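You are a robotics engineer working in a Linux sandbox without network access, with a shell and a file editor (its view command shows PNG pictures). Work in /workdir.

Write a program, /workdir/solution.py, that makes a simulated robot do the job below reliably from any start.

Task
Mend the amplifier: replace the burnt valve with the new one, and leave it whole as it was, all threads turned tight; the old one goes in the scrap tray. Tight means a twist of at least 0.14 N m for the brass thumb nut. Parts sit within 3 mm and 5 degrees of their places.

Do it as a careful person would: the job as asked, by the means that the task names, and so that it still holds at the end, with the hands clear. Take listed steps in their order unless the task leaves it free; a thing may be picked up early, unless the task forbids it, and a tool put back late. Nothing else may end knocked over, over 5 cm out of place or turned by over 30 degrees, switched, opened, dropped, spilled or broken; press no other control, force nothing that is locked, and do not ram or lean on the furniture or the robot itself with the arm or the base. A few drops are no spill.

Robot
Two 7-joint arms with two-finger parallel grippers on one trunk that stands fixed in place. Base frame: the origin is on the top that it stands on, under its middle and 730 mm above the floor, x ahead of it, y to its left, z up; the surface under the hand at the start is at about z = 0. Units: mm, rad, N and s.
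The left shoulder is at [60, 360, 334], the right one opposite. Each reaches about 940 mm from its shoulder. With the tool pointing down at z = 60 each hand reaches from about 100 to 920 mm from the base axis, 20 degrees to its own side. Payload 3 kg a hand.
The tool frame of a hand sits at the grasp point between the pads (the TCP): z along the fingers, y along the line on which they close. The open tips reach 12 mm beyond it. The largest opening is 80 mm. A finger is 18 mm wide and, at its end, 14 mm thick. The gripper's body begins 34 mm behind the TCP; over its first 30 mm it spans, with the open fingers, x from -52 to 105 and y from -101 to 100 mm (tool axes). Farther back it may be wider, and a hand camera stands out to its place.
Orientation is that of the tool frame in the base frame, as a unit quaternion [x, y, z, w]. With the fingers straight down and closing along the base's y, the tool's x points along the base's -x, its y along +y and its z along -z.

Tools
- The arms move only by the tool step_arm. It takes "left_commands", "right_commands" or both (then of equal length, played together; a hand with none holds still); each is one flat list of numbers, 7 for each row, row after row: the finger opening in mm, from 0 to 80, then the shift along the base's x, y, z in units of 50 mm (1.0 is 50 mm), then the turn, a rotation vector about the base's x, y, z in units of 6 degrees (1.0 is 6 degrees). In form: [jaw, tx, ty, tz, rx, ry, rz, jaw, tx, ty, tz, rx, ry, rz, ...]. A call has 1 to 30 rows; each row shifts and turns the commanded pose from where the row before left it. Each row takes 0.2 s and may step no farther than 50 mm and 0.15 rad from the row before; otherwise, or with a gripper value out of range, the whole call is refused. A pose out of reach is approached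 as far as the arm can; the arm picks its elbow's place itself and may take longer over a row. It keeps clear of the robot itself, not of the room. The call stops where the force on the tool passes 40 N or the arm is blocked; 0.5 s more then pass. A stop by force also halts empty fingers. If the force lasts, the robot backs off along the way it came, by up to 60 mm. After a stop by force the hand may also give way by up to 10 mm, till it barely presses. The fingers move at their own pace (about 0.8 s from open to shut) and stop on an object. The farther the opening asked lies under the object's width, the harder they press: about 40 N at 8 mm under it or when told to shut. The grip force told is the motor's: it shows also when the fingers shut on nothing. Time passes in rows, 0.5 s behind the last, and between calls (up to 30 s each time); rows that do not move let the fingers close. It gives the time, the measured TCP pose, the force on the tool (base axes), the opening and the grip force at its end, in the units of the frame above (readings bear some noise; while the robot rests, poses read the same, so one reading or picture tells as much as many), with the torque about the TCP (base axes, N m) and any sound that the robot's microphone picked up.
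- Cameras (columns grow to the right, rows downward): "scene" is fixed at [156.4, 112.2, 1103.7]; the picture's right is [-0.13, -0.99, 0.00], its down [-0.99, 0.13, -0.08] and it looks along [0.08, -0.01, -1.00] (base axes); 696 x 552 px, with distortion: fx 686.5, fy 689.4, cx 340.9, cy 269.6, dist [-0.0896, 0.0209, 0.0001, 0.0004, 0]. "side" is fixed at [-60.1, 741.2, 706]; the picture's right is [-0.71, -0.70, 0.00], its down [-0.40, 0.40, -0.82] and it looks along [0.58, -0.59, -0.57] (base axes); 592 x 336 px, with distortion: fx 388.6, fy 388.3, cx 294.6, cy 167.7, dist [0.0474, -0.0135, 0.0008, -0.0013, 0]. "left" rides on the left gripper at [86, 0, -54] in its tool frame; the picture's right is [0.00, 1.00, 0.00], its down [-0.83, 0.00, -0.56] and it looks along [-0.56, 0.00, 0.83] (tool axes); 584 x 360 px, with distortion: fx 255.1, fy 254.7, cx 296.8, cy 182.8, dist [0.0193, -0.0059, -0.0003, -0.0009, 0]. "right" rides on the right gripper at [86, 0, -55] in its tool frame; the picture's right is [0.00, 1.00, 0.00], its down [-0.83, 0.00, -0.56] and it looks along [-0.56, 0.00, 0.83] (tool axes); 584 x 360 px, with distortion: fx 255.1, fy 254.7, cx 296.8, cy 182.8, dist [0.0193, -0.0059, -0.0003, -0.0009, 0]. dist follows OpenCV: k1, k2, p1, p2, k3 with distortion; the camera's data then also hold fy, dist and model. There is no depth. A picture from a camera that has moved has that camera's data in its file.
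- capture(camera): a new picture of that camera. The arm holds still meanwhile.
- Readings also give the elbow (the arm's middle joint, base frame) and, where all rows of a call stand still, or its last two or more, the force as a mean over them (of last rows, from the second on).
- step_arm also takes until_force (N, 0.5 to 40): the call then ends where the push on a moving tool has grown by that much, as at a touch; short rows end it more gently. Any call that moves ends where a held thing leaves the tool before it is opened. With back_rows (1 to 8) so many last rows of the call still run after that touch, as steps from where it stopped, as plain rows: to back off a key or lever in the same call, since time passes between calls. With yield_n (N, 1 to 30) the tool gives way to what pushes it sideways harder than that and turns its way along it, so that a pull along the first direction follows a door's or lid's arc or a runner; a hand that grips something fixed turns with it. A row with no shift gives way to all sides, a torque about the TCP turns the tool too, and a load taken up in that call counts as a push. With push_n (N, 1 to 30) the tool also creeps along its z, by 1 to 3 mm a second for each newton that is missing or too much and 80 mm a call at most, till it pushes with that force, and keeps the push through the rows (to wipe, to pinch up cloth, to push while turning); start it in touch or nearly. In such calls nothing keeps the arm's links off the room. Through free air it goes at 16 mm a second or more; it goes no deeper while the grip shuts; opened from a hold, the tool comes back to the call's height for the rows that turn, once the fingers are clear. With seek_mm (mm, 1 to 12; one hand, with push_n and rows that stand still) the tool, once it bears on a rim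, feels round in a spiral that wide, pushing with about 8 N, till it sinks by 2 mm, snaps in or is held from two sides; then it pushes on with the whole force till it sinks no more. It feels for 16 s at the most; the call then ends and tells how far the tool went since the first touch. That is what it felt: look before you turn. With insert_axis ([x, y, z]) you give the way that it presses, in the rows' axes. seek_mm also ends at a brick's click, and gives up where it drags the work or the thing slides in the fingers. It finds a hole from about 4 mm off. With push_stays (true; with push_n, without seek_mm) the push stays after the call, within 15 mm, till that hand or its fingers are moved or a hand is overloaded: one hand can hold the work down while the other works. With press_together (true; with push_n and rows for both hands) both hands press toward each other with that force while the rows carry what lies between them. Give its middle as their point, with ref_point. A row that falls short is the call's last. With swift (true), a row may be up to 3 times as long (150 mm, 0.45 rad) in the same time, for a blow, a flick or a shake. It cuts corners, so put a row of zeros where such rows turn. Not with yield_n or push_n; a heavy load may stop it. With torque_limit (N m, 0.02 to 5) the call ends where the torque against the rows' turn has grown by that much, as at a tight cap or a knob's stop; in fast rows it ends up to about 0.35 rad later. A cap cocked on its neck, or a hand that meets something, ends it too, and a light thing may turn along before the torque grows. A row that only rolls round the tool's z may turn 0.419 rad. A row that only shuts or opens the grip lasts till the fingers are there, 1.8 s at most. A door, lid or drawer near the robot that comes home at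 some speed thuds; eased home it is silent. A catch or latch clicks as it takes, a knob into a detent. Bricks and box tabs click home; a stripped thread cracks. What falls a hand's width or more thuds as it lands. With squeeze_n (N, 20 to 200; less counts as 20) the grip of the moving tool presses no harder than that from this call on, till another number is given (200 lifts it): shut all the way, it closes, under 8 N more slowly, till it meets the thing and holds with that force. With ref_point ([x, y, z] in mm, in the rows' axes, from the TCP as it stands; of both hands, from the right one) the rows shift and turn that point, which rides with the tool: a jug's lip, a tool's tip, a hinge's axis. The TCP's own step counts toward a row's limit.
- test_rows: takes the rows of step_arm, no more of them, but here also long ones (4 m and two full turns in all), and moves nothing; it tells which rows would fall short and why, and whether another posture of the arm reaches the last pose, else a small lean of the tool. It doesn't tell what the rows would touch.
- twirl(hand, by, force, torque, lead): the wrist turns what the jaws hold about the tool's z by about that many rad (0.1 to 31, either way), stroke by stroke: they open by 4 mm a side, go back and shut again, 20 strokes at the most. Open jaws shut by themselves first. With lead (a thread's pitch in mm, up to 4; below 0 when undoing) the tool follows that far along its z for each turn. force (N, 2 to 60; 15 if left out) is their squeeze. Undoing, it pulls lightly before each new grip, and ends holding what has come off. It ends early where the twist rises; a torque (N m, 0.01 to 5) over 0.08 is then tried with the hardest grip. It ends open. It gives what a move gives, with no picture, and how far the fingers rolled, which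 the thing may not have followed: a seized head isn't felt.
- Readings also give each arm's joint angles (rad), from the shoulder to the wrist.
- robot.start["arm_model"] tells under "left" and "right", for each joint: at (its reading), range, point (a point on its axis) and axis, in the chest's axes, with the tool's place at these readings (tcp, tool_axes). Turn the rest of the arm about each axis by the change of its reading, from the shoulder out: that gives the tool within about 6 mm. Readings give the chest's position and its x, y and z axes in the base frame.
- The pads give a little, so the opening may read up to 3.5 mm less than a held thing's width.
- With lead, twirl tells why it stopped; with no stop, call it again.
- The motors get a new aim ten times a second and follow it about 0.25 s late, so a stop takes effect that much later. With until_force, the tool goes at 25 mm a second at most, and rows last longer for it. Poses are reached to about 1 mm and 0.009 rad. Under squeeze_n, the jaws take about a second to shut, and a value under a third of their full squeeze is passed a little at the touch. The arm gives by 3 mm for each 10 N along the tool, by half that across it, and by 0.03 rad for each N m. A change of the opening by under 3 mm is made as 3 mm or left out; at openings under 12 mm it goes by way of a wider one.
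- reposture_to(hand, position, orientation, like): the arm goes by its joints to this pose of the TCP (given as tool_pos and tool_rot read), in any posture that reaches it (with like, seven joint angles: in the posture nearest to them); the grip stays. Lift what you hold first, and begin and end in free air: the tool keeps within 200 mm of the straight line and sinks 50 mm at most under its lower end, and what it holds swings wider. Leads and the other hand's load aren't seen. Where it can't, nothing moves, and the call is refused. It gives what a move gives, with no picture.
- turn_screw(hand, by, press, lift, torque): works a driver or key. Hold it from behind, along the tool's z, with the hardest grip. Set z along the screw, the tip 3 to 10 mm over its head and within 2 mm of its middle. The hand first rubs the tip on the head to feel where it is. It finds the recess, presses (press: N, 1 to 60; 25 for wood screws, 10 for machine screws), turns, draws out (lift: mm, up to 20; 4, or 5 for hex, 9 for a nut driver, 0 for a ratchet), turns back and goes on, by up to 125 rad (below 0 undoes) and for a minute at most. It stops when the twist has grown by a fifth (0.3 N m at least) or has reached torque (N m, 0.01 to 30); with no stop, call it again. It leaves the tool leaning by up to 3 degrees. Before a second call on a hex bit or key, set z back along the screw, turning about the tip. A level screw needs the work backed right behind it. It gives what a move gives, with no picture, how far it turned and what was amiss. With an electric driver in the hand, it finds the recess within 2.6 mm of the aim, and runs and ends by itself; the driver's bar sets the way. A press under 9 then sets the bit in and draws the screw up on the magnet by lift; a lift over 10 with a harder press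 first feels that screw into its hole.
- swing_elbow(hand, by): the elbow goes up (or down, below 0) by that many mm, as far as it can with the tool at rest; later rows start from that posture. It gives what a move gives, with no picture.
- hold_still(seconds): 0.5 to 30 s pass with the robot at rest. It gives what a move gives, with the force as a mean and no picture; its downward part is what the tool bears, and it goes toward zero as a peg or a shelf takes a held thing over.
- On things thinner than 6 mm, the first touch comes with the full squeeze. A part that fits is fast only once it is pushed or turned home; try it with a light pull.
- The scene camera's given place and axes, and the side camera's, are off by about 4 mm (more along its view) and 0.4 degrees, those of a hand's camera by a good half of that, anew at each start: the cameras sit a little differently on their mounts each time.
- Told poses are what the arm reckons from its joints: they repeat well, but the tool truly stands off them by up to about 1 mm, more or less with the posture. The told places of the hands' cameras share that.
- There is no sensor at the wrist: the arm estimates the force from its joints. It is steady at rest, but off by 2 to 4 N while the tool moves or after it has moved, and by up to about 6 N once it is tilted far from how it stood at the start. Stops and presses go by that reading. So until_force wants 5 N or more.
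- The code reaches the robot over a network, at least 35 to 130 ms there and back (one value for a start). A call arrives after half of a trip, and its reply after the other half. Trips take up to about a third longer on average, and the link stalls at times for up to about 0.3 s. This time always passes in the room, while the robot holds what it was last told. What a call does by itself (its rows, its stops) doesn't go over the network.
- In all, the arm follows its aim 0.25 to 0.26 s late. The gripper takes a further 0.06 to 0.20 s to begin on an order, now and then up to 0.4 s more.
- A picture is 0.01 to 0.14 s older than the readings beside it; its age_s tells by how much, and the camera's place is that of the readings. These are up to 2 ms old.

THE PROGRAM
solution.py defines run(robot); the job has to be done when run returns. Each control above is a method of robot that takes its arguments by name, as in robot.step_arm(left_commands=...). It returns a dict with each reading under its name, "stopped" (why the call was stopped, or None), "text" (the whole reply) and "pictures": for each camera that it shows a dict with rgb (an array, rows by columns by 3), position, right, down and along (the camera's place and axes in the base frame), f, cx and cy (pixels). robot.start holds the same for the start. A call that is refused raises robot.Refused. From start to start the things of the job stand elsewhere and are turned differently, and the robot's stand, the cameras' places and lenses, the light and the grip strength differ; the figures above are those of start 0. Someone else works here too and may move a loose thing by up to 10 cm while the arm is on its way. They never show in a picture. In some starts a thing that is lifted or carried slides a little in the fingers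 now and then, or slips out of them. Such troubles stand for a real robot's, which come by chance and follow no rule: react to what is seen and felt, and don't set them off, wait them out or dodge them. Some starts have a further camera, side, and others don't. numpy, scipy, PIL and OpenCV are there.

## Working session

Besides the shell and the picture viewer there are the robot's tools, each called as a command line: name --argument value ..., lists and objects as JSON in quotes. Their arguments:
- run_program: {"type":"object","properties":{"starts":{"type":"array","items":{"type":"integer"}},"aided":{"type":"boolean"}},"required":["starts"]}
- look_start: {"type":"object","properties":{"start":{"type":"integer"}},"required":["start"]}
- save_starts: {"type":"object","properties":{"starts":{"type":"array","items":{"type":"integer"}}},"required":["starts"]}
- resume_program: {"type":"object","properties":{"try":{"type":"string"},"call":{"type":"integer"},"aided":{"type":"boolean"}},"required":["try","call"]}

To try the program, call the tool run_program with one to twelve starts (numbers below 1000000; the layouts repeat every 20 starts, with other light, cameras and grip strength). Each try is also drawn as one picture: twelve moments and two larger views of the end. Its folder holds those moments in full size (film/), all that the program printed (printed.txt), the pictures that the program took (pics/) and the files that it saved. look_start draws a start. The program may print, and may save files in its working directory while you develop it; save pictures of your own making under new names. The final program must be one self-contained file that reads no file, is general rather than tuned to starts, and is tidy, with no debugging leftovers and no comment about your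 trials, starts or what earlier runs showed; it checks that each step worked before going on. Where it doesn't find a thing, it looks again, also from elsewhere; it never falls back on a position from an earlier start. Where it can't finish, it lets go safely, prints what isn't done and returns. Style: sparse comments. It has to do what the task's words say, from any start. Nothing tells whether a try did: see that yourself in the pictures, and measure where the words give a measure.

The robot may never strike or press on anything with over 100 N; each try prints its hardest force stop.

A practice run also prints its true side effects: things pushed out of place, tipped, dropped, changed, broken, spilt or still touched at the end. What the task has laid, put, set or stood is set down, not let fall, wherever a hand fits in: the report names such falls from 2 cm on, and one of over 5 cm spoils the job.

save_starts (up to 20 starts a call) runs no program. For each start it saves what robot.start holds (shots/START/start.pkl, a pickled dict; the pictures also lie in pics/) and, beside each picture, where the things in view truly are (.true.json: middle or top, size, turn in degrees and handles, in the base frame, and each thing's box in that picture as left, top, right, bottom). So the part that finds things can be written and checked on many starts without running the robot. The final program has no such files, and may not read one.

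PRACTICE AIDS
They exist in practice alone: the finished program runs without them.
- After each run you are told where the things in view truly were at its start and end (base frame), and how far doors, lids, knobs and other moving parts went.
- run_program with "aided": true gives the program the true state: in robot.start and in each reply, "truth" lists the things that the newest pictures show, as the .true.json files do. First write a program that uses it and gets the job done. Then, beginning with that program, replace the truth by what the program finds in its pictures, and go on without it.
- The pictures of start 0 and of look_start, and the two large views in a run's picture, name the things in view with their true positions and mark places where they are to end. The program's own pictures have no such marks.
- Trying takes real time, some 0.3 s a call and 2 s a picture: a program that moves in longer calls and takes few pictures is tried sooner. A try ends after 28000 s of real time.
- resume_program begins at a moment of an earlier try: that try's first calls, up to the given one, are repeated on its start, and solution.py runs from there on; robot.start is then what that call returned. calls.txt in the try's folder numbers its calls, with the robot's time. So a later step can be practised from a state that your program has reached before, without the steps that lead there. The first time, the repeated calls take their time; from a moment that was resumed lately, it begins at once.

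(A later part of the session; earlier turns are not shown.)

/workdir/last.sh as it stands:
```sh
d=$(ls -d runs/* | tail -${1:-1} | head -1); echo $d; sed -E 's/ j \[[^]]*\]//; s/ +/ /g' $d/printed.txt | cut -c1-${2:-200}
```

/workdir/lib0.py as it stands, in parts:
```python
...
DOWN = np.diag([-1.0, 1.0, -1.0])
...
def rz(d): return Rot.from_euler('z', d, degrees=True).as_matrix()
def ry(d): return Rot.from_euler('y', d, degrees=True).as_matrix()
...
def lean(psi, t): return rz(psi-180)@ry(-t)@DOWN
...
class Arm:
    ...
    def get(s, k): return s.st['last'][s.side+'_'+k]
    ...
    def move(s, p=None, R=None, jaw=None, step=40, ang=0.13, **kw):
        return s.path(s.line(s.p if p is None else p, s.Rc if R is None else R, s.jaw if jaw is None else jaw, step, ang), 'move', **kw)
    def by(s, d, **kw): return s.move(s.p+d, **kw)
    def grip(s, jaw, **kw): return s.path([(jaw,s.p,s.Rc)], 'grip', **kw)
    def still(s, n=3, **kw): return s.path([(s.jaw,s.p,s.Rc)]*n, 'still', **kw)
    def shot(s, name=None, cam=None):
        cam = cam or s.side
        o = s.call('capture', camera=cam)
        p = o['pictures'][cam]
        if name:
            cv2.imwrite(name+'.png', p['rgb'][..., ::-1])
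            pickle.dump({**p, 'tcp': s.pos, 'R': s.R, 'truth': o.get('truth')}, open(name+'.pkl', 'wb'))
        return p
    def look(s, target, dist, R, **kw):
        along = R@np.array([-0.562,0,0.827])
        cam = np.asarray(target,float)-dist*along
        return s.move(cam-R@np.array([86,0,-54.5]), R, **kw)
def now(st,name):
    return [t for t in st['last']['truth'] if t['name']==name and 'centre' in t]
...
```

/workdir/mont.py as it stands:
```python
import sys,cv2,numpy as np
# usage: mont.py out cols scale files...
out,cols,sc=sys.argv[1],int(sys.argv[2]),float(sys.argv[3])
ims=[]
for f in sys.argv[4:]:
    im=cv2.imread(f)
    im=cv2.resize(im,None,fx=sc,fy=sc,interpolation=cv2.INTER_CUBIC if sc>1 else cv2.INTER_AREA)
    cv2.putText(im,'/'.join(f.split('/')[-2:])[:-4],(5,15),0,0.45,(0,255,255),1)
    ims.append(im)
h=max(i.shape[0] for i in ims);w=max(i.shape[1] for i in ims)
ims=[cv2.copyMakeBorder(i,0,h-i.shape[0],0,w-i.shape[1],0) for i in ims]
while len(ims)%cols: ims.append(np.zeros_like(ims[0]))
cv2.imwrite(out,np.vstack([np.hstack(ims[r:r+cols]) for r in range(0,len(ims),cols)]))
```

```bash
cd /workdir; head -22 runs/015_start0/printed.txt | sed -E 's/ +/ /g' | cut -c1-900; python3 mont.py v/a.png 3 1 runs/015_start0/{a0,s0,s2,b7,t0,t1,t1s,t2,t3,k0,k1}.png; tail -3 runs/015_start0/calls.txt
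```

```text
{'stopped': None, 'text': 'right hand would fall short: row 2, 3 (row 2: the arm is stretched; short by 139.0 mm and 0.0 rad; another posture of the arm reaches the last pose)', 'right hand would fall short': 'row 2, 3 (row 2: the arm is stretched; short by 139.0 mm and 0.0 rad; another posture of the arm reaches the last pose)', 'truth': [{'name': 'valve cage', 'centre': [245.0, -165.0, 67.0], 'size': [275.0, 56.0, 114.0], 'yaw': -90.0, 'tilt': 0, 'foot_top_z': [10.0, 124.0]}, {'name': 'new valve', 'centre': [389.0, 397.0, 25.0], 'size': [30.0, 30.0, 82.0], 'yaw': -123.0, 'tilt': 92, 'foot_top_z': [8.0, 41.0]}, {'name': 'output valve', 'centre': [353.0, 125.0, 93.0], 'size': [35.0, 35.0, 94.0], 'yaw': -90.0, 'tilt': 0, 'foot_top_z': [47.0, 140.0]}, {'name': 'rectifier valve', 'centre': [353.0, 69.0, 90.0], 'size': [30.0, 30.0, 88.0], 'yaw': -90.0, 'tilt': 0, 'foot_top_z': [47.0, 134.0]}
{'stopped': None, 'text': 'every row is in reach', 'every row is in reach': '', 'truth': [{'name': 'valve cage', 'centre': [245.0, -165.0, 67.0], 'size': [275.0, 56.0, 114.0], 'yaw': -90.0, 'tilt': 0, 'foot_top_z': [10.0, 124.0]}, {'name': 'new valve', 'centre': [389.0, 397.0, 25.0], 'size': [30.0, 30.0, 82.0], 'yaw': -123.0, 'tilt': 92, 'foot_top_z': [8.0, 41.0]}, {'name': 'output valve', 'centre': [353.0, 125.0, 93.0], 'size': [35.0, 35.0, 94.0], 'yaw': -90.0, 'tilt': 0, 'foot_top_z': [47.0, 140.0]}, {'name': 'rectifier valve', 'centre': [353.0, 69.0, 90.0], 'size': [30.0, 30.0, 88.0], 'yaw': -90.0, 'tilt': 0, 'foot_top_z': [47.0, 134.0]}, {'name': 'valve shield', 'centre': [353.0, 181.0, 98.0], 'size': [40.0, 40.0, 76.0], 'yaw': -90.0, 'tilt': 0, 'foot_top_z': [60.0, 136.0]}, {'name': 'brass thumb nut', 'centre': [386.0, 256.0, 67.0], 'size': [21.0, 21.0, 14.0], 'yaw': -8.0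, 'tilt': 0
212.0 r move cmd [352.5 181. 215. ] at [351.6 180.3 214.8] rerr 0.16 F [-0.5, -1.0, 0.5] T [0.1, -0.11, 0.11] op 55.9 0.1 j [ 0.65 0.36 0.46 1.94 -0.21 0.88 -0.36] 
213.8 r move cmd [352.5 181. 150. ] at [351.5 180.4 149.6] rerr 0.20 F [0.4, 1.4, 0.2] T [-0.08, -0.13, 0.09] op 55.9 0.1 j [ 0.7 0.47 0.39 1.97 -0.25 0.76 -0.33] 
215.0 r move cmd [352.5 181. 122. ] at [351.2 180.4 122. ] rerr 0.11 F [-0.2, 0.7, 0.3] T [-0.03, -0.17, 0.22] op 55.9 0.0 j [ 0.72 0.52 0.37 1.97 -0.28 0.7 -0.31] 
216.3 r grip cmd [352.5 181. 122. ] at [351.6 180.4 122.2] rerr 0.20 F [0.4, 1.1, 0.9] T [-0.11, -0.2, 0.1] op 39.5 27.6 j [ 0.72 0.52 0.37 1.97 -0.28 0.7 -0.31] ['heard: pop']
217.5 r move cmd [352.5 181. 137. ] at [351.1 180.2 137.6] rerr 0.20 F [1.9, 0.2, -0.2] T [0.0, 0.15, -0.05] op 39.5 28.2 j [ 0.71 0.49 0.38 1.97 -0.27 0.73 -0.32] 
218.9 r move cmd [352.5 181. 215. ] at [350.7 180.2 214.9] rerr 0.20 F [0.7, 0.8, -0.6] T [-0.01, -0.03, -0.03] op 39.5 27.3 j [ 0.68 0.36 0.43 1.94 -0.19 0.88 -0.37] 
221.2 r move cmd [400. -60. 215.] at [398.8 -60.2 214.9] rerr 0.20 F [0.3, 0.6, 0.1] T [0.03, -0.08, 0.09] op 39.5 27.6 j [ 0.41 -0.11 0.32 2.52 0.05 0.72 -0.88] 
222.8 r move cmd [400. -60. 82.] at [398.9 -60.4 81.7] rerr 0.20 F [0.8, -0.8, -0.3] T [0.21, 0.08, 0.13] op 39.5 27.8 j [ 0.43 0.25 0.26 2.55 -0.19 0.36 -0.7 ] 
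224.2 r move cmd [400. -60. 72.] at [398.7 -59.7 72. ] rerr 0.20 F [0.5, 0.6, 1.1] T [0.11, -0.07, 0.13] op 39.5 28.0 j [ 0.44 0.28 0.25 2.54 -0.21 0.33 -0.69] ["stopped in row 4 (right hand): the force on the tool changed by as much as was asked; the commanded pose now lies on the row's line, as far along as the tool got"]
225.2 r grip cmd [400. -60. 72.] at [398.7 -59.7 71.9] rerr 0.11 F [0.7, 0.6, 0.3] T [0.07, -0.06, 0.12] op 56.5 0.1 j [ 0.44 0.28 0.25 2.54 -0.21 0.33 -0.69] 
225.9 r move cmd [400. -60. 112.] at [398.7 -60.9 112.1] rerr 0.11 F [1.0, 1.0, 0.0] T [0.14, 0.08, 0.19] op 56.5 0.1 j [ 0.39 0.16 0.31 2.56 -0.12 0.43 -0.76] 
227.2 r move cmd [400. -60. 212.] at [398.2 -60.6 211.8] rerr 0.11 F [0.8, 0.6, 2.0] T [0.06, 0.05, 0.0] op 56.5 0.1 j [ 0.38 -0.1 0.35 2.53 0.05 0.71 -0.88] 
T [('valve shi', [399.0, -59.0, 48.0], -90.0, 0)]
229.2 r move cmd [352.5 181. 215. ] at [350.9 180.1 214.7] rerr 0.23 F [0.2, 1.3, 0.1] T [0.03, -0.13, 0.04] op 44.3 0.1 j [ 0.64 0.36 0.47 1.94 -0.21 0.89 -0.35] 
230.1 r move cmd [352.5 181. 150. ] at [350.9 180.7 149.6] rerr 0.08 F [1.9, 0.7, 1.3] T [0.07, 0.08, 0.09] op 44.3 0.0 j [ 0.66 0.47 0.43 1.97 -0.28 0.76 -0.3 ] 
231.6 r move cmd [352.5 181. 114. ] at [351.2 180.6 113.9] rerr 0.23 F [1.3, -0.4, 1.4] T [0.09, -0.04, 0.05] op 44.3 0.2 j [ 0.68 0.54 0.41 1.97 -0.33 0.69 -0.28] 
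233.1 r grip cmd [352.5 181. 114. ] at [351.6 180.5 114. ] rerr 0.23 F [1.4, -0.6, 1.3] T [0.14, -0.03, 0.03] op 26.9 28.4 j [ 0.68 0.54 0.41 1.97 -0.32 0.69 -0.28] 
235.2 r move cmd [352.5 181. 134. ] at [351.1 180.6 134.5] rerr 0.18 F [1.1, 0.1, 0.7] T [0.26, 0.08, 0.07] op 26.9 27.6 j [ 0.67 0.5 0.42 1.97 -0.3 0.73 -0.29] ['heard: pop']
236.8 r move cmd [352.5 181. 219. ] at [351. 179.7 219.1] rerr 0.18 F [-1.2, 0.5, 0.2] T [0.15, -0.21, -0.07] op 26.9 27.5 j [ 0.63 0.36 0.48 1.94 -0.21 0.89 -0.35] 
240.2 r move cmd [ 439. -165. 220.] at [ 438.4 -165.9 219.9] rerr 0.34 F [0.3, 1.0, 1.0] T [-0.1, 0.0, 0.08] op 26.9 27.6 j [ 0.28 -0.19 0.2 2.6 0.06 0.73 0.43] 
196 256.2 s capture
197 257.8 s step_arm
198 257.9 s capture
```

View /workdir/v/a.png

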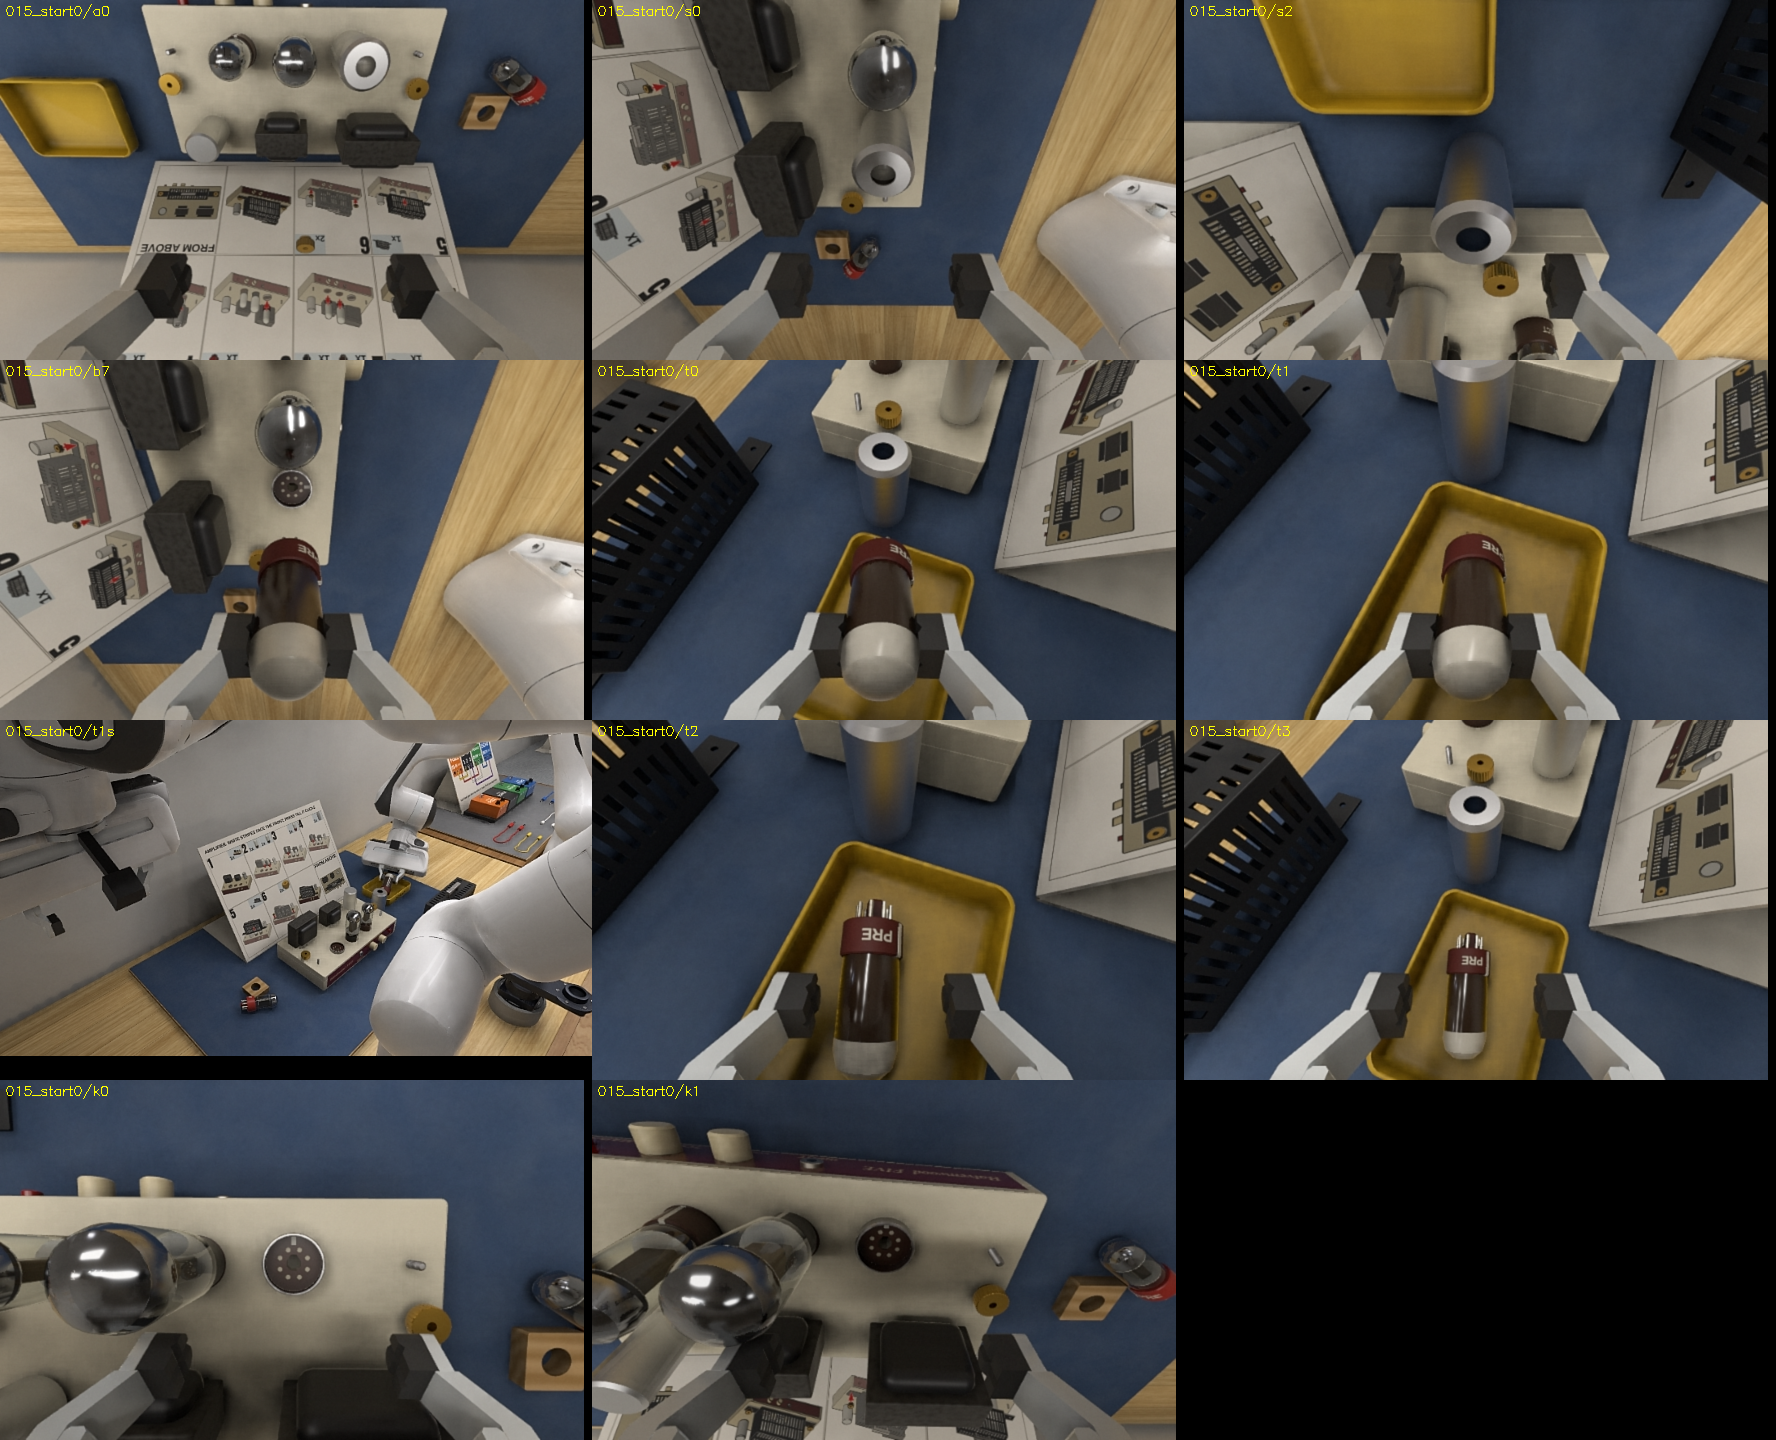

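```bash
cd /workdir; cat > body.py <<'E'
def run(robot):
    st = {'last': dict(robot.start)}
    L, Rr = Arm(robot,'left',st), Arm(robot,'right',st)
    y0=125
    def tell(*names): print('T',[(t['name'][:9],t['centre'],t['yaw'],t['tilt']) for n in names for t in now(st,n)])
    QUIET[0]=True
    Rr.by(Z*130); Rr.move([400,-300,400],DOWN); Rr.move([400,-520,430])
    A=L
    A.move([440,y0+250,280],lean(0,30)@rz(180),jaw=80); A.shot('v0')
    A.look([427,y0+250,26],150,lean(0,34)@rz(180)); A.shot('blk')
    A.by(Z*60)
    v=now(st,'new valve')[0]; c=np.array(v['centre']); g=v['yaw']; a=rz(g)[:,0]
    R=rz(g)@DOWN
    QUIET[0]=False
    A.move(c+a*8+Z*110,R,jaw=44); A.shot('v1'); A.move([*(c+a*8)[:2],39.5],step=15); A.shot('v2'); A.grip(0,squeeze_n=25); A.shot('v3'); A.by(Z*30,step=10); A.shot('v4'); tell('new valve')
    A.move([408,y0+340,70],DOWN,step=20); A.move([408,y0+340,35],until_force=5,step=6); A.grip(44); A.by(Z*70); A.shot('v5'); tell('new valve')
    v=now(st,'new valve')[0]; c=np.array(v['centre']); g=v['yaw']; a=rz(g)[:,0]
    R=rz(g)@ry(45)@DOWN; p=c+a*13; p[2]=28.5
    A.move(p+Z*80,R,jaw=50); A.shot('w0'); A.move(p+Z*25); A.shot('w1'); A.move(p,step=10); A.shot('w2'); A.grip(0,squeeze_n=30); A.shot('w3'); A.by(Z*70,step=15); A.shot('w4'); tell('new valve')
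    R=rz(-60)@ry(-45)@DOWN
    A.move(A.p+Z*20,rz(-30)@DOWN); A.move([427,y0+250,115],R); A.shot('w5'); A.shot('w5s','side'); tell('new valve')
E
cat lib0.py body.py > solution.py
```

```text
(no output)
```

resume_program --try "015_start0" --call 196 --aided true

```text
start 0: the program ran to its end; ended at 301 s after 35 calls; force stops 0; side effects: new valve is still touched; picture: runs/016_start0/film.png
truly, at the start (base frame, mm): valve cage middle [352.0, 125.0, 117.0], turned -90.0 degrees; new valve middle [389.0, 397.0, 25.0], turned -123.0 degrees; output valve middle [352.0, 125.0, 93.0], turned -90.0 degrees; rectifier valve middle [352.0, 69.0, 90.0], turned -90.0 degrees; valve shield middle [352.0, 181.0, 98.0], turned -90.0 degrees; brass thumb nut middle [352.0, 249.0, 70.0], turned -90.0 degrees; brass thumb nut middle [352.0, 1.0, 70.0], turned -90.0 degrees; scrap tray top [439.0, -165.0, 14.0], turned -90.0 degrees; leaflet middle [604.0, 125.0, 143.0], turned -90.0 degrees; scrap tray middle [439.0, -165.0, 24.0], turned -90.0 degrees; amplifier chassis middle [385.0, 125.0, 66.0], turned -90.0 degrees
truly, at the end (base frame, mm): valve cage middle [245.0, -165.0, 67.0], turned -90.0 degrees; new valve middle [429.0, 372.0, 103.0], turned 120.0 degrees; output valve middle [353.0, 125.0, 93.0], turned -90.0 degrees; rectifier valve middle [353.0, 69.0, 90.0], turned -90.0 degrees; valve shield middle [399.0, -59.0, 48.0], turned -90.0 degrees; brass thumb nut middle [386.0, 256.0, 67.0], turned -8.0 degrees; brass thumb nut middle [383.0, -6.0, 67.0], turned -67.0 degrees; burnt valve middle [433.0, -167.0, 28.0], turned -156.0 degrees; scrap tray top [439.0, -165.0, 14.0], turned -90.0 degrees; amplifier chassis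 middle [386.0, 125.0, 66.0], turned -90.0 degrees; blue job board middle [440.0, 125.0, 13.0], turned -90.0 degrees; leaflet middle [604.0, 125.0, 143.0], turned -90.0 degrees
 T [0.13, 0.05, 0.08] op 25.8 23.7 j [ 0.04  0.2  -0.05  2.9   0.3   0.04 -2.46] 
278.3 l move cmd [384.64 390.29  69.5 ] at [384.  390.1  69.5] rerr 0.33 F [-0.4, -1.5, -3.6] T [0.27, 0.11, -0.06] op 25.8 23.1 j [ 0.19  0.06 -0.25  2.94  0.11  0.14 -2.31] 
T [('new valve', [388.0, 397.0, 55.0], -131.0, 92)]
282.3 l move cmd [408. 465.  70.] at [407.7 465.8  69.2] rerr 0.20 F [-0.4, -2.7, -2.9] T [0.3, 0.0, 0.06] op 25.8 24.1 j [ 0.41  0.16 -0.6   2.81  0.44  0.22 -0.61] 
284.4 l move cmd [408.  465.   39.4] at [407.7 465.5  39.4] rerr 0.36 F [-0.7, -0.4, 1.0] T [0.12, 0.02, 0.04] op 25.8 24.0 j [ 0.23  0.28 -0.36  2.76  0.7   0.15 -0.81] ["stopped in row 6 (left hand): the force on the tool changed by as much as was asked; the commanded pose now lies on the row's line, as far along as the tool got"]
285.6 l grip cmd [408.  465.   39.4] at [407.6 465.6  39.3] rerr 0.36 F [-0.6, -0.4, -0.6] T [0.12, 0.03, 0.05] op 43.9 0.0 j [ 0.23  0.28 -0.36  2.76  0.7   0.15 -0.81] 
286.6 l move cmd [408.  465.  109.4] at [407.8 464.8 108.9] rerr 0.46 F [1.5, -1.5, -2.3] T [0.13, 0.2, -0.03] op 43.9 0.0 j [ 0.53 -0.05 -0.85  2.84 -0.11  0.33 -0.21] 
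T [('new valve', [399.0, 465.0, 25.0], 0.0, 92)]
289.5 l move cmd [412.  465.  108.5] at [412.  465.5 107.9] rerr 0.31 F [1.4, -5.4, -2.5] T [0.23, 0.38, -0.33] op 49.8 0.0 j [ 0.49  0.43 -0.7   2.28  0.09  1.3  -0.33] 
290.7 l move cmd [412.  465.   53.5] at [412.  465.9  52.6] rerr 0.24 F [-0.9, -5.1, -3.8] T [0.31, 0.22, -0.19] op 49.8 0.0 j [ 0.43  0.58 -0.62  2.25  0.16  1.2  -0.36] 
292.0 l move cmd [412.  465.   28.5] at [412.2 465.4  28.4] rerr 0.21 F [0.1, -4.8, -3.8] T [0.31, 0.37, -0.25] op 49.8 0.0 j [ 0.42  0.65 -0.6   2.24  0.21  1.16 -0.39] 
294.4 l grip cmd [412.  465.   28.5] at [412.7 465.4  28.4] rerr 0.12 F [-0.3, -4.9, -3.7] T [0.3, 0.3, -0.25] op 26.7 27.8 j [ 0.42  0.65 -0.6   2.23  0.21  1.16 -0.39] 
296.0 l move cmd [412.  465.   98.5] at [412.5 465.2  98.5] rerr 0.16 F [-0.3, -5.7, -5.7] T [0.33, 0.39, -0.44] op 26.7 27.0 j [ 0.48  0.46 -0.68  2.28  0.1   1.28 -0.33] 
T [('new valve', [400.0, 465.0, 95.0], -3.0, 92)]
298.3 l move cmd [412.  465.  118.5] at [411.9 465.1 118.4] rerr 0.38 F [0.8, -2.2, -3.4] T [0.31, 0.1, -0.02] op 26.7 27.1 j [ 0.46 -0.08 -0.79  2.83 -0.16  0.37 -0.69] 
300.4 l move cmd [427. 375. 115.] at [427.9 375.5 114.6] rerr 0.44 F [0.8, -0.5, -2.2] T [0.13, 0.1, -0.14] op 26.7 27.1 j [ 1.24 -0.72 -1.67  2.9   0.52  0.13 -2.03] 
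T [('new valve', [429.0, 372.0, 103.0], 120.0, 2)]
```

```bash
cd /workdir; python3 mont.py v/a.png 3 1 runs/016_start0/{v0,blk,v1,v2,v4,v5,w0,w1,w3,w4,w5,w5s}.png; tail -3 runs/016_start0/calls.txt
```

```text
229 300.4 s step_arm
230 300.5 s capture
231 300.6 s capture
```

View /workdir/v/a.png

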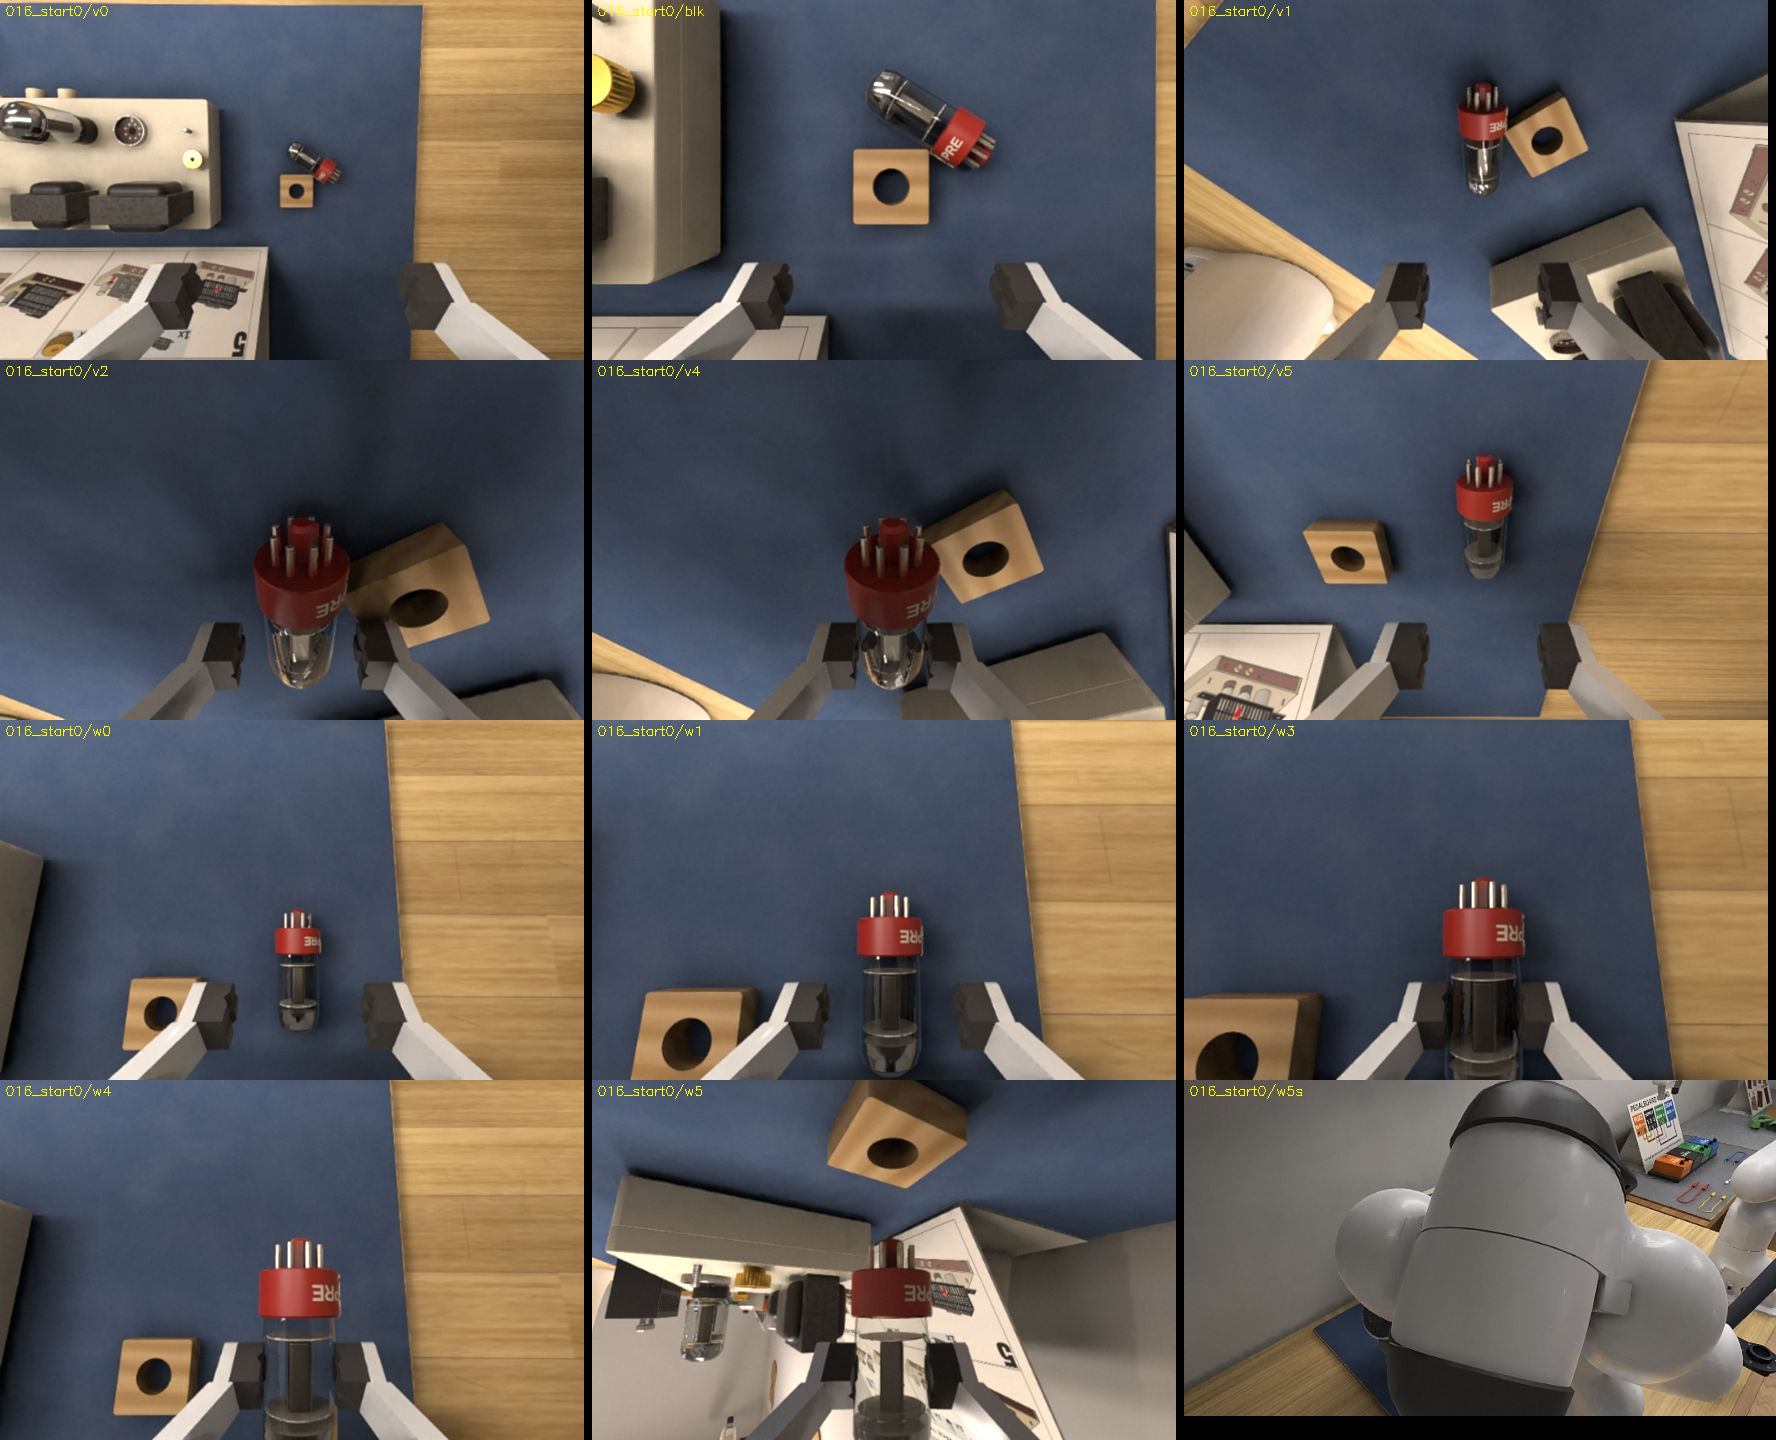

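```bash
cd /workdir; cat > body.py <<'E'
def run(robot):
    st = {'last': dict(robot.start)}
    L, Rr = Arm(robot,'left',st), Arm(robot,'right',st)
    y0=125
    def tell(*names): print('T',[(t['name'][:9],t['centre'],t['yaw'],t['tilt']) for n in names for t in now(st,n)])
    A=L; print(A.get('elbow'))
    R=rz(-60)@ry(-47)@DOWN
    base=np.array([427,y0+250,0])-rz(-60)[:,0]*3.5
    A.move(base+Z*90,R); A.shot('i0'); tell('new valve')
    for i,d in enumerate([(0,0),(1.5,0),(-1.5,0),(0,1.5),(0,-1.5),(3,0),(0,3),(0,0)]):
        QUIET[0]=True
        A.move(base+[*d,86]); 
        if i==0: A.shot('i1')
        print('offset',d)
        A.move(base+[*d,60],until_force=5,step=5); A.shot(f'j{i}'); tell('new valve')
        if i<7: A.move([*A.p[:2],86],step=10)
    A.grip(50); A.shot('i2'); tell('new valve'); A.by(-R[:,2]*50); A.by(Z*60); A.shot('i3'); tell('new valve')
    A.move([427,y0+250,170],DOWN,jaw=60); A.shot('i4'); A.move([427,y0+250,110]); A.shot('i5'); A.move([427,y0+250,79]); A.shot('i6')
    for k in (-60,-120,-180): A.move(R=rz(k)@DOWN); A.shot(f'i7{k}')
    QUIET[0]=False; A.still(1)
E
cat lib0.py body.py > solution.py
```

```text
(no output)
```

resume_program --try "016_start0" --call 231 --aided true

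```text
start 0: the program ran to its end; ended at 348 s after 52 calls; force stops 0; side effects: none; picture: runs/017_start0/film.png
truly, at the start (base frame, mm): valve cage middle [352.0, 125.0, 117.0], turned -90.0 degrees; new valve middle [389.0, 397.0, 25.0], turned -123.0 degrees; output valve middle [352.0, 125.0, 93.0], turned -90.0 degrees; rectifier valve middle [352.0, 69.0, 90.0], turned -90.0 degrees; valve shield middle [352.0, 181.0, 98.0], turned -90.0 degrees; brass thumb nut middle [352.0, 249.0, 70.0], turned -90.0 degrees; brass thumb nut middle [352.0, 1.0, 70.0], turned -90.0 degrees; scrap tray top [439.0, -165.0, 14.0], turned -90.0 degrees; leaflet middle [604.0, 125.0, 143.0], turned -90.0 degrees; scrap tray middle [439.0, -165.0, 24.0], turned -90.0 degrees; amplifier chassis middle [385.0, 125.0, 66.0], turned -90.0 degrees
truly, at the end (base frame, mm): valve cage middle [245.0, -165.0, 67.0], turned -90.0 degrees; new valve middle [426.0, 375.0, 52.0], turned 120.0 degrees; output valve middle [353.0, 125.0, 93.0], turned -90.0 degrees; rectifier valve middle [353.0, 69.0, 90.0], turned -90.0 degrees; valve shield middle [399.0, -59.0, 48.0], turned -90.0 degrees; brass thumb nut middle [386.0, 256.0, 67.0], turned -8.0 degrees; brass thumb nut middle [383.0, -6.0, 67.0], turned -67.0 degrees; burnt valve middle [433.0, -167.0, 28.0], turned -156.0 degrees; scrap tray top [439.0, -165.0, 14.0], turned -90.0 degrees; amplifier chassis middle [386.0, 125.0, 66.0], turned -90.0 degrees; blue job board middle [440.0, 125.0, 13.0], turned -90.0 degrees; leaflet middle [604.0, 125.0, 143.0], turned -90.0 degrees
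opped in row 6 (left hand): the force on the tool changed by as much as was asked; the commanded pose now lies on the row's line, as far along as the tool got"]
T [('new valve', [425.0, 375.0, 52.0], 120.0, 0)]
offset (0, 1.5)
316.1 l move cmd [425.25 379.53  64.3 ] at [424.7 379.5  64.3] rerr 0.32 F [0.4, -3.7, 0.8] T [0.33, -0.01, 0.07] op 26.7 27.3 j [ 1.39 -0.88 -1.94  2.85  0.41  0.03 -2.14] ["stopped in row 6 (left hand): the force on the tool changed by as much as was asked; the commanded pose now lies on the row's line, as far along as the tool got"]
T [('new valve', [426.0, 376.0, 52.0], 120.0, 0)]
offset (0, -1.5)
320.0 l move cmd [425.25 376.53  64.3 ] at [424.7 376.5  64.3] rerr 0.39 F [-0.9, -3.3, -0.2] T [0.39, -0.09, 0.08] op 26.7 27.5 j [ 1.4  -0.88 -1.95  2.86  0.4   0.02 -2.12] ["stopped in row 6 (left hand): the force on the tool changed by as much as was asked; the commanded pose now lies on the row's line, as far along as the tool got"]
T [('new valve', [426.0, 373.0, 52.0], 120.0, 0)]
offset (3, 0)
324.0 l move cmd [428.25 378.03  64.3 ] at [428.  378.3  64.3] rerr 0.39 F [1.0, -1.2, 0.5] T [0.28, -0.03, -0.03] op 26.7 27.6 j [ 1.4  -0.88 -1.95  2.85  0.39  0.02 -2.11] ["stopped in row 6 (left hand): the force on the tool changed by as much as was asked; the commanded pose now lies on the row's line, as far along as the tool got"]
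T [('new valve', [429.0, 374.0, 52.0], 120.0, 1)]
offset (0, 3)
328.0 l move cmd [425.25 381.03  64.3 ] at [425.2 381.4  64.3] rerr 0.32 F [3.4, -1.9, 0.0] T [0.27, 0.18, -0.18] op 26.7 27.4 j [ 1.38 -0.88 -1.95  2.85  0.37  0.04 -2.1 ] ["stopped in row 6 (left hand): the force on the tool changed by as much as was asked; the commanded pose now lies on the row's line, as far along as the tool got"]
T [('new valve', [427.0, 378.0, 52.0], 120.0, 1)]
offset (0, 0)
332.0 l move cmd [425.25 378.03  64.3 ] at [424.9 377.6  64.3] rerr 0.39 F [2.1, -0.9, -0.5] T [0.18, 0.14, -0.16] op 26.7 27.1 j [ 1.39 -0.89 -1.96  2.86  0.36  0.02 -2.09] ["stopped in row 6 (left hand): the force on the tool changed by as much as was asked; the commanded pose now lies on the row's line, as far along as the tool got"]
T [('new valve', [426.0, 374.0, 52.0], 120.0, 1)]
T [('new valve', [426.0, 375.0, 52.0], 120.0, 0)]
T [('new valve', [426.0, 375.0, 52.0], 120.0, 0)]
348.2 l still cmd [427. 375.  79.] at [426.8 374.5  79.1] rerr 0.50 F [-1.0, -1.7, -2.4] T [0.15, -0.05, 0.05] op 59.6 0.1 j [-0.36  0.1   0.29  2.82 -0.14  0.24 -3.08]
```

```bash
cd /workdir; ./last.sh 1 130; python3 mont.py v/a.png 3 1 runs/017_start0/{i0,i1,j0,j5,i2,i3,i4,i5,i6,i7-60,i7-120,i7-180}.png; tail -3 runs/017_start0/calls.txt
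```

```text
runs/017_start0
[66.1, 589.0, 567.1]
301.4 l move cmd [425.25 378.03 90. ] at [425.2 378.7 89.4] rerr 0.23 F [1.4, -0.7, 0.7] T [0.34, 0.14, 0.0] op 26.7 26.9 
T [('new valve', [427.0, 375.0, 77.0], 120.0, 0)]
offset (0, 0)
304.2 l move cmd [425.25 378.03 64.4 ] at [425. 378.4 64.4] rerr 0.32 F [1.5, -2.4, 1.7] T [0.4, 0.16, -0.04] op 26.7 27.5 ["stopp
T [('new valve', [426.0, 374.0, 52.0], 120.0, 0)]
offset (1.5, 0)
308.2 l move cmd [426.75 378.03 64.4 ] at [426.1 378.2 64.4] rerr 0.32 F [0.9, -1.5, -0.3] T [0.24, -0.03, 0.04] op 26.7 27.5 ["st
T [('new valve', [428.0, 374.0, 52.0], 120.0, 0)]
offset (-1.5, 0)
312.1 l move cmd [423.75 378.03 64.3 ] at [423.7 378.7 64.3] rerr 0.32 F [0.9, 0.0, -0.4] T [0.11, 0.0, -0.1] op 26.7 27.2 ["stopp
T [('new valve', [425.0, 375.0, 52.0], 120.0, 0)]
offset (0, 1.5)
316.1 l move cmd [425.25 379.53 64.3 ] at [424.7 379.5 64.3] rerr 0.32 F [0.4, -3.7, 0.8] T [0.33, -0.01, 0.07] op 26.7 27.3 ["sto
T [('new valve', [426.0, 376.0, 52.0], 120.0, 0)]
offset (0, -1.5)
320.0 l move cmd [425.25 376.53 64.3 ] at [424.7 376.5 64.3] rerr 0.39 F [-0.9, -3.3, -0.2] T [0.39, -0.09, 0.08] op 26.7 27.5 ["s
T [('new valve', [426.0, 373.0, 52.0], 120.0, 0)]
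offset (3, 0)
324.0 l move cmd [428.25 378.03 64.3 ] at [428. 378.3 64.3] rerr 0.39 F [1.0, -1.2, 0.5] T [0.28, -0.03, -0.03] op 26.7 27.6 ["sto
T [('new valve', [429.0, 374.0, 52.0], 120.0, 1)]
offset (0, 3)
328.0 l move cmd [425.25 381.03 64.3 ] at [425.2 381.4 64.3] rerr 0.32 F [3.4, -1.9, 0.0] T [0.27, 0.18, -0.18] op 26.7 27.4 ["sto
T [('new valve', [427.0, 378.0, 52.0], 120.0, 1)]
offset (0, 0)
332.0 l move cmd [425.25 378.03 64.3 ] at [424.9 377.6 64.3] rerr 0.39 F [2.1, -0.9, -0.5] T [0.18, 0.14, -0.16] op 26.7 27.1 ["st
T [('new valve', [426.0, 374.0, 52.0], 120.0, 1)]
T [('new valve', [426.0, 375.0, 52.0], 120.0, 0)]
T [('new valve', [426.0, 375.0, 52.0], 120.0, 0)]
348.2 l still cmd [427. 375. 79.] at [426.8 374.5 79.1] rerr 0.50 F [-1.0, -1.7, -2.4] T [0.15, -0.05, 0.05] op 59.6 0.1 
281 347.3 s step_arm
282 347.4 s capture
283 348.2 s step_arm
```

View /workdir/v/a.png

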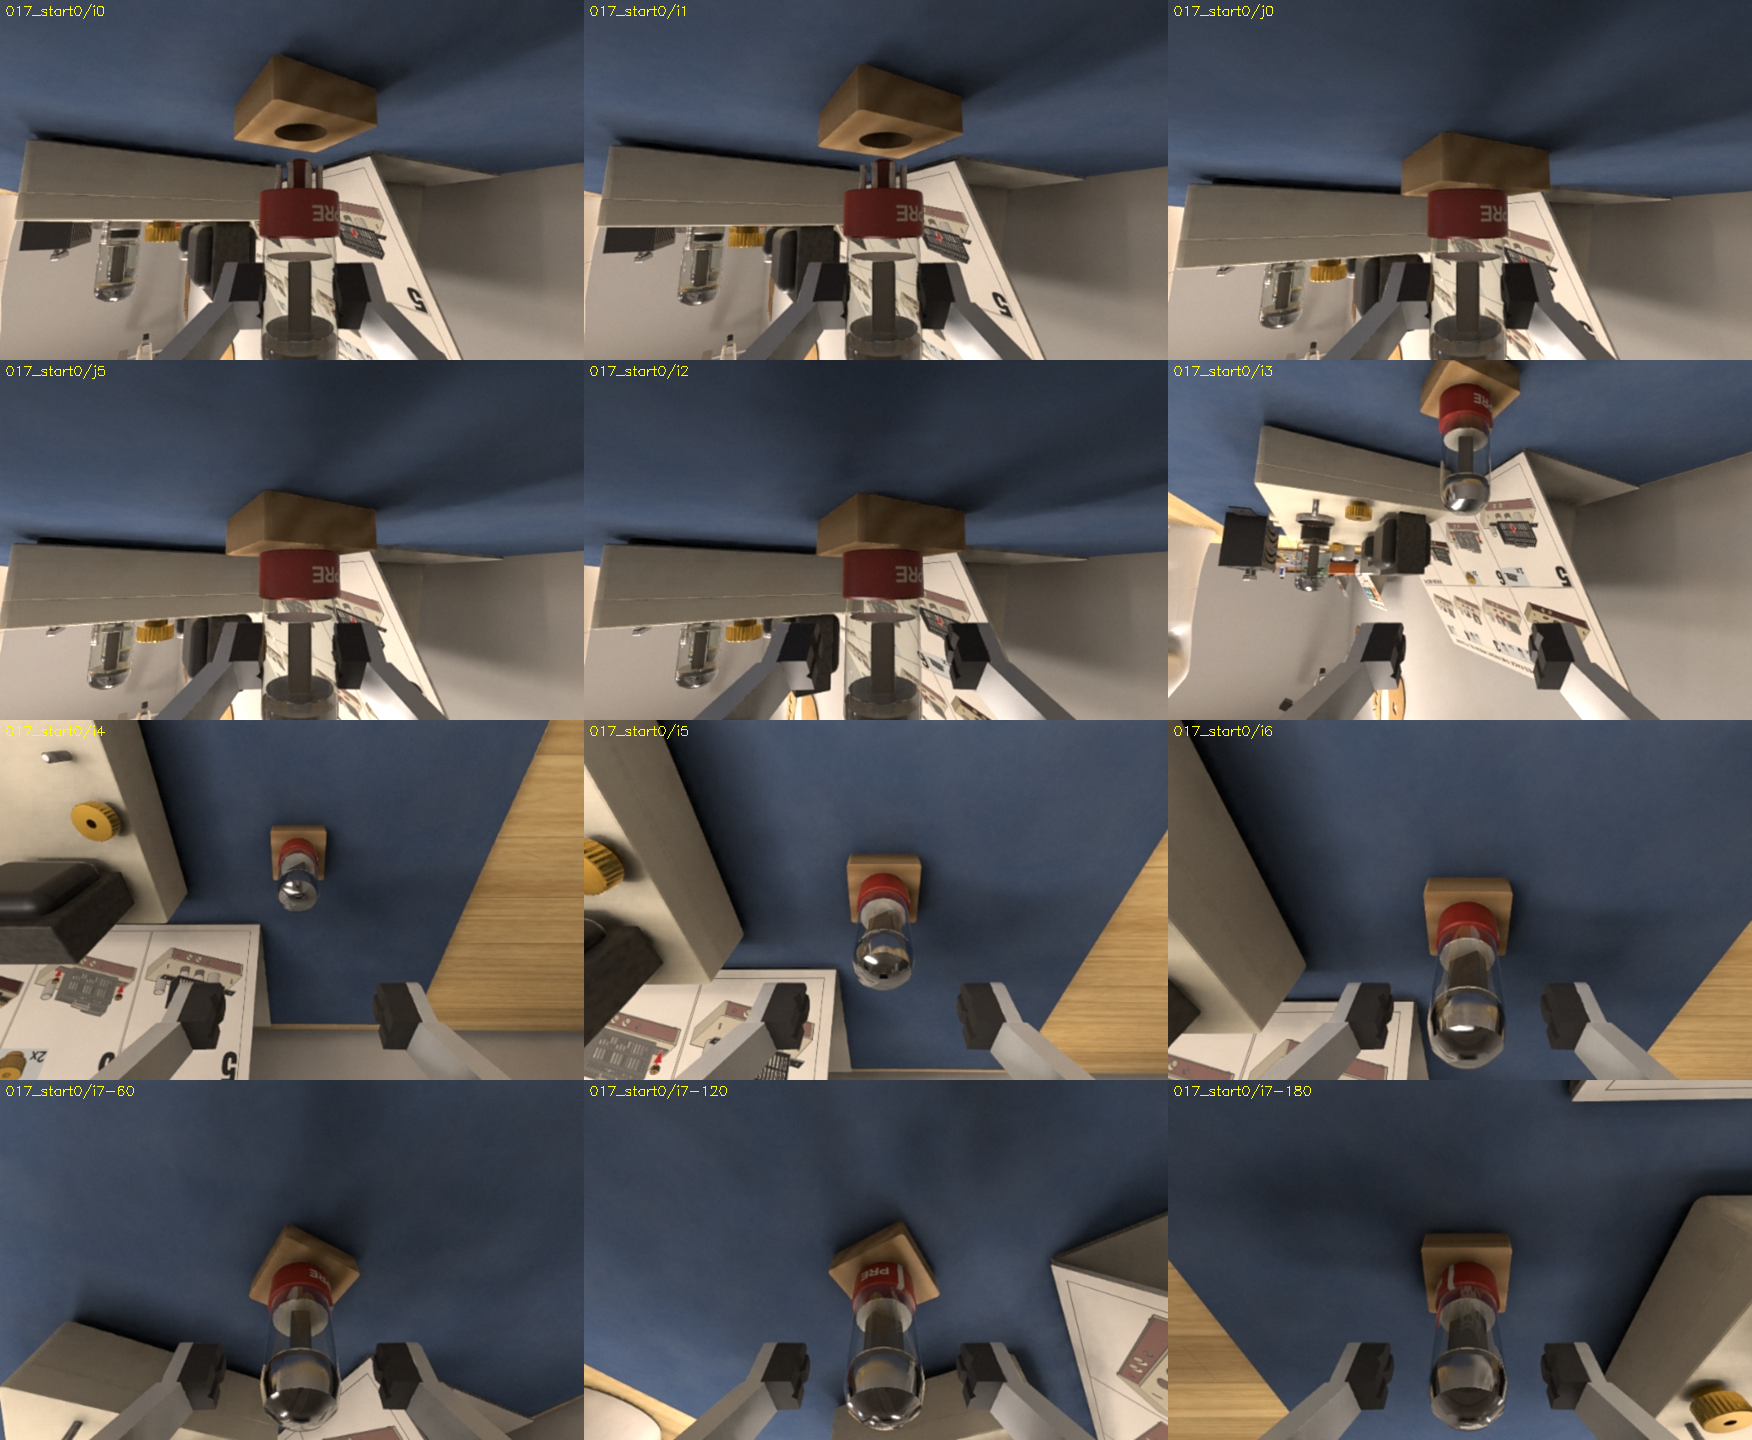

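```bash
cd /workdir; cat > body.py <<'E'
def run(robot):
    st = {'last': dict(robot.start)}
    L, Rr = Arm(robot,'left',st), Arm(robot,'right',st)
    y0=125
    def tell(*names): print('T',[(t['name'][:9],t['centre'],t['yaw'],t['tilt']) for n in names for t in now(st,n)])
    A=L; QUIET[0]=True
    A.move([426.3,y0+250,79],rz(-190)@DOWN,jaw=44); A.shot('g0'); A.grip(0,squeeze_n=200); A.shot('g1'); A.by(Z*30,step=10); A.by(Z*80); A.shot('g2'); tell('new valve')
    R=rz(-40)@DOWN
    A.move([427,y0+250,190],R); A.shot('g3'); A.move([353,y0+56,190]); A.shot('g4'); A.move([353,y0+56,150]); A.shot('g5'); tell('new valve')
    for i,(d,w) in enumerate([((3,0),0),((0,2),0),((0,0),25),((0,0),12),((1.2,0),0),((0,0),6),((0,0),0)]):
        b=np.array([353+d[0],y0+56+d[1],0])
        A.move(b+Z*134,rz(w)@R); 
        print('offset',d,w)
        A.move(b+Z*108,until_force=5,step=5); A.shot(f'j{i}'); tell('new valve')
        if i<6: A.move([*A.p[:2],134],step=10)
    QUIET[0]=False
    for i in range(6): A.by(-Z*2)
    A.shot('k'); tell('new valve','amplifier chassis')
E
cat lib0.py body.py > solution.py; sed -i 's/\[e for e in extra if not e.startswith(.stops so.)\] or ../[e[:60] for e in extra if not e.startswith("stops so")] or ""/' lib0.py solution.py; grep -c 'e\[:60\]' solution.py
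```

```text
1
```

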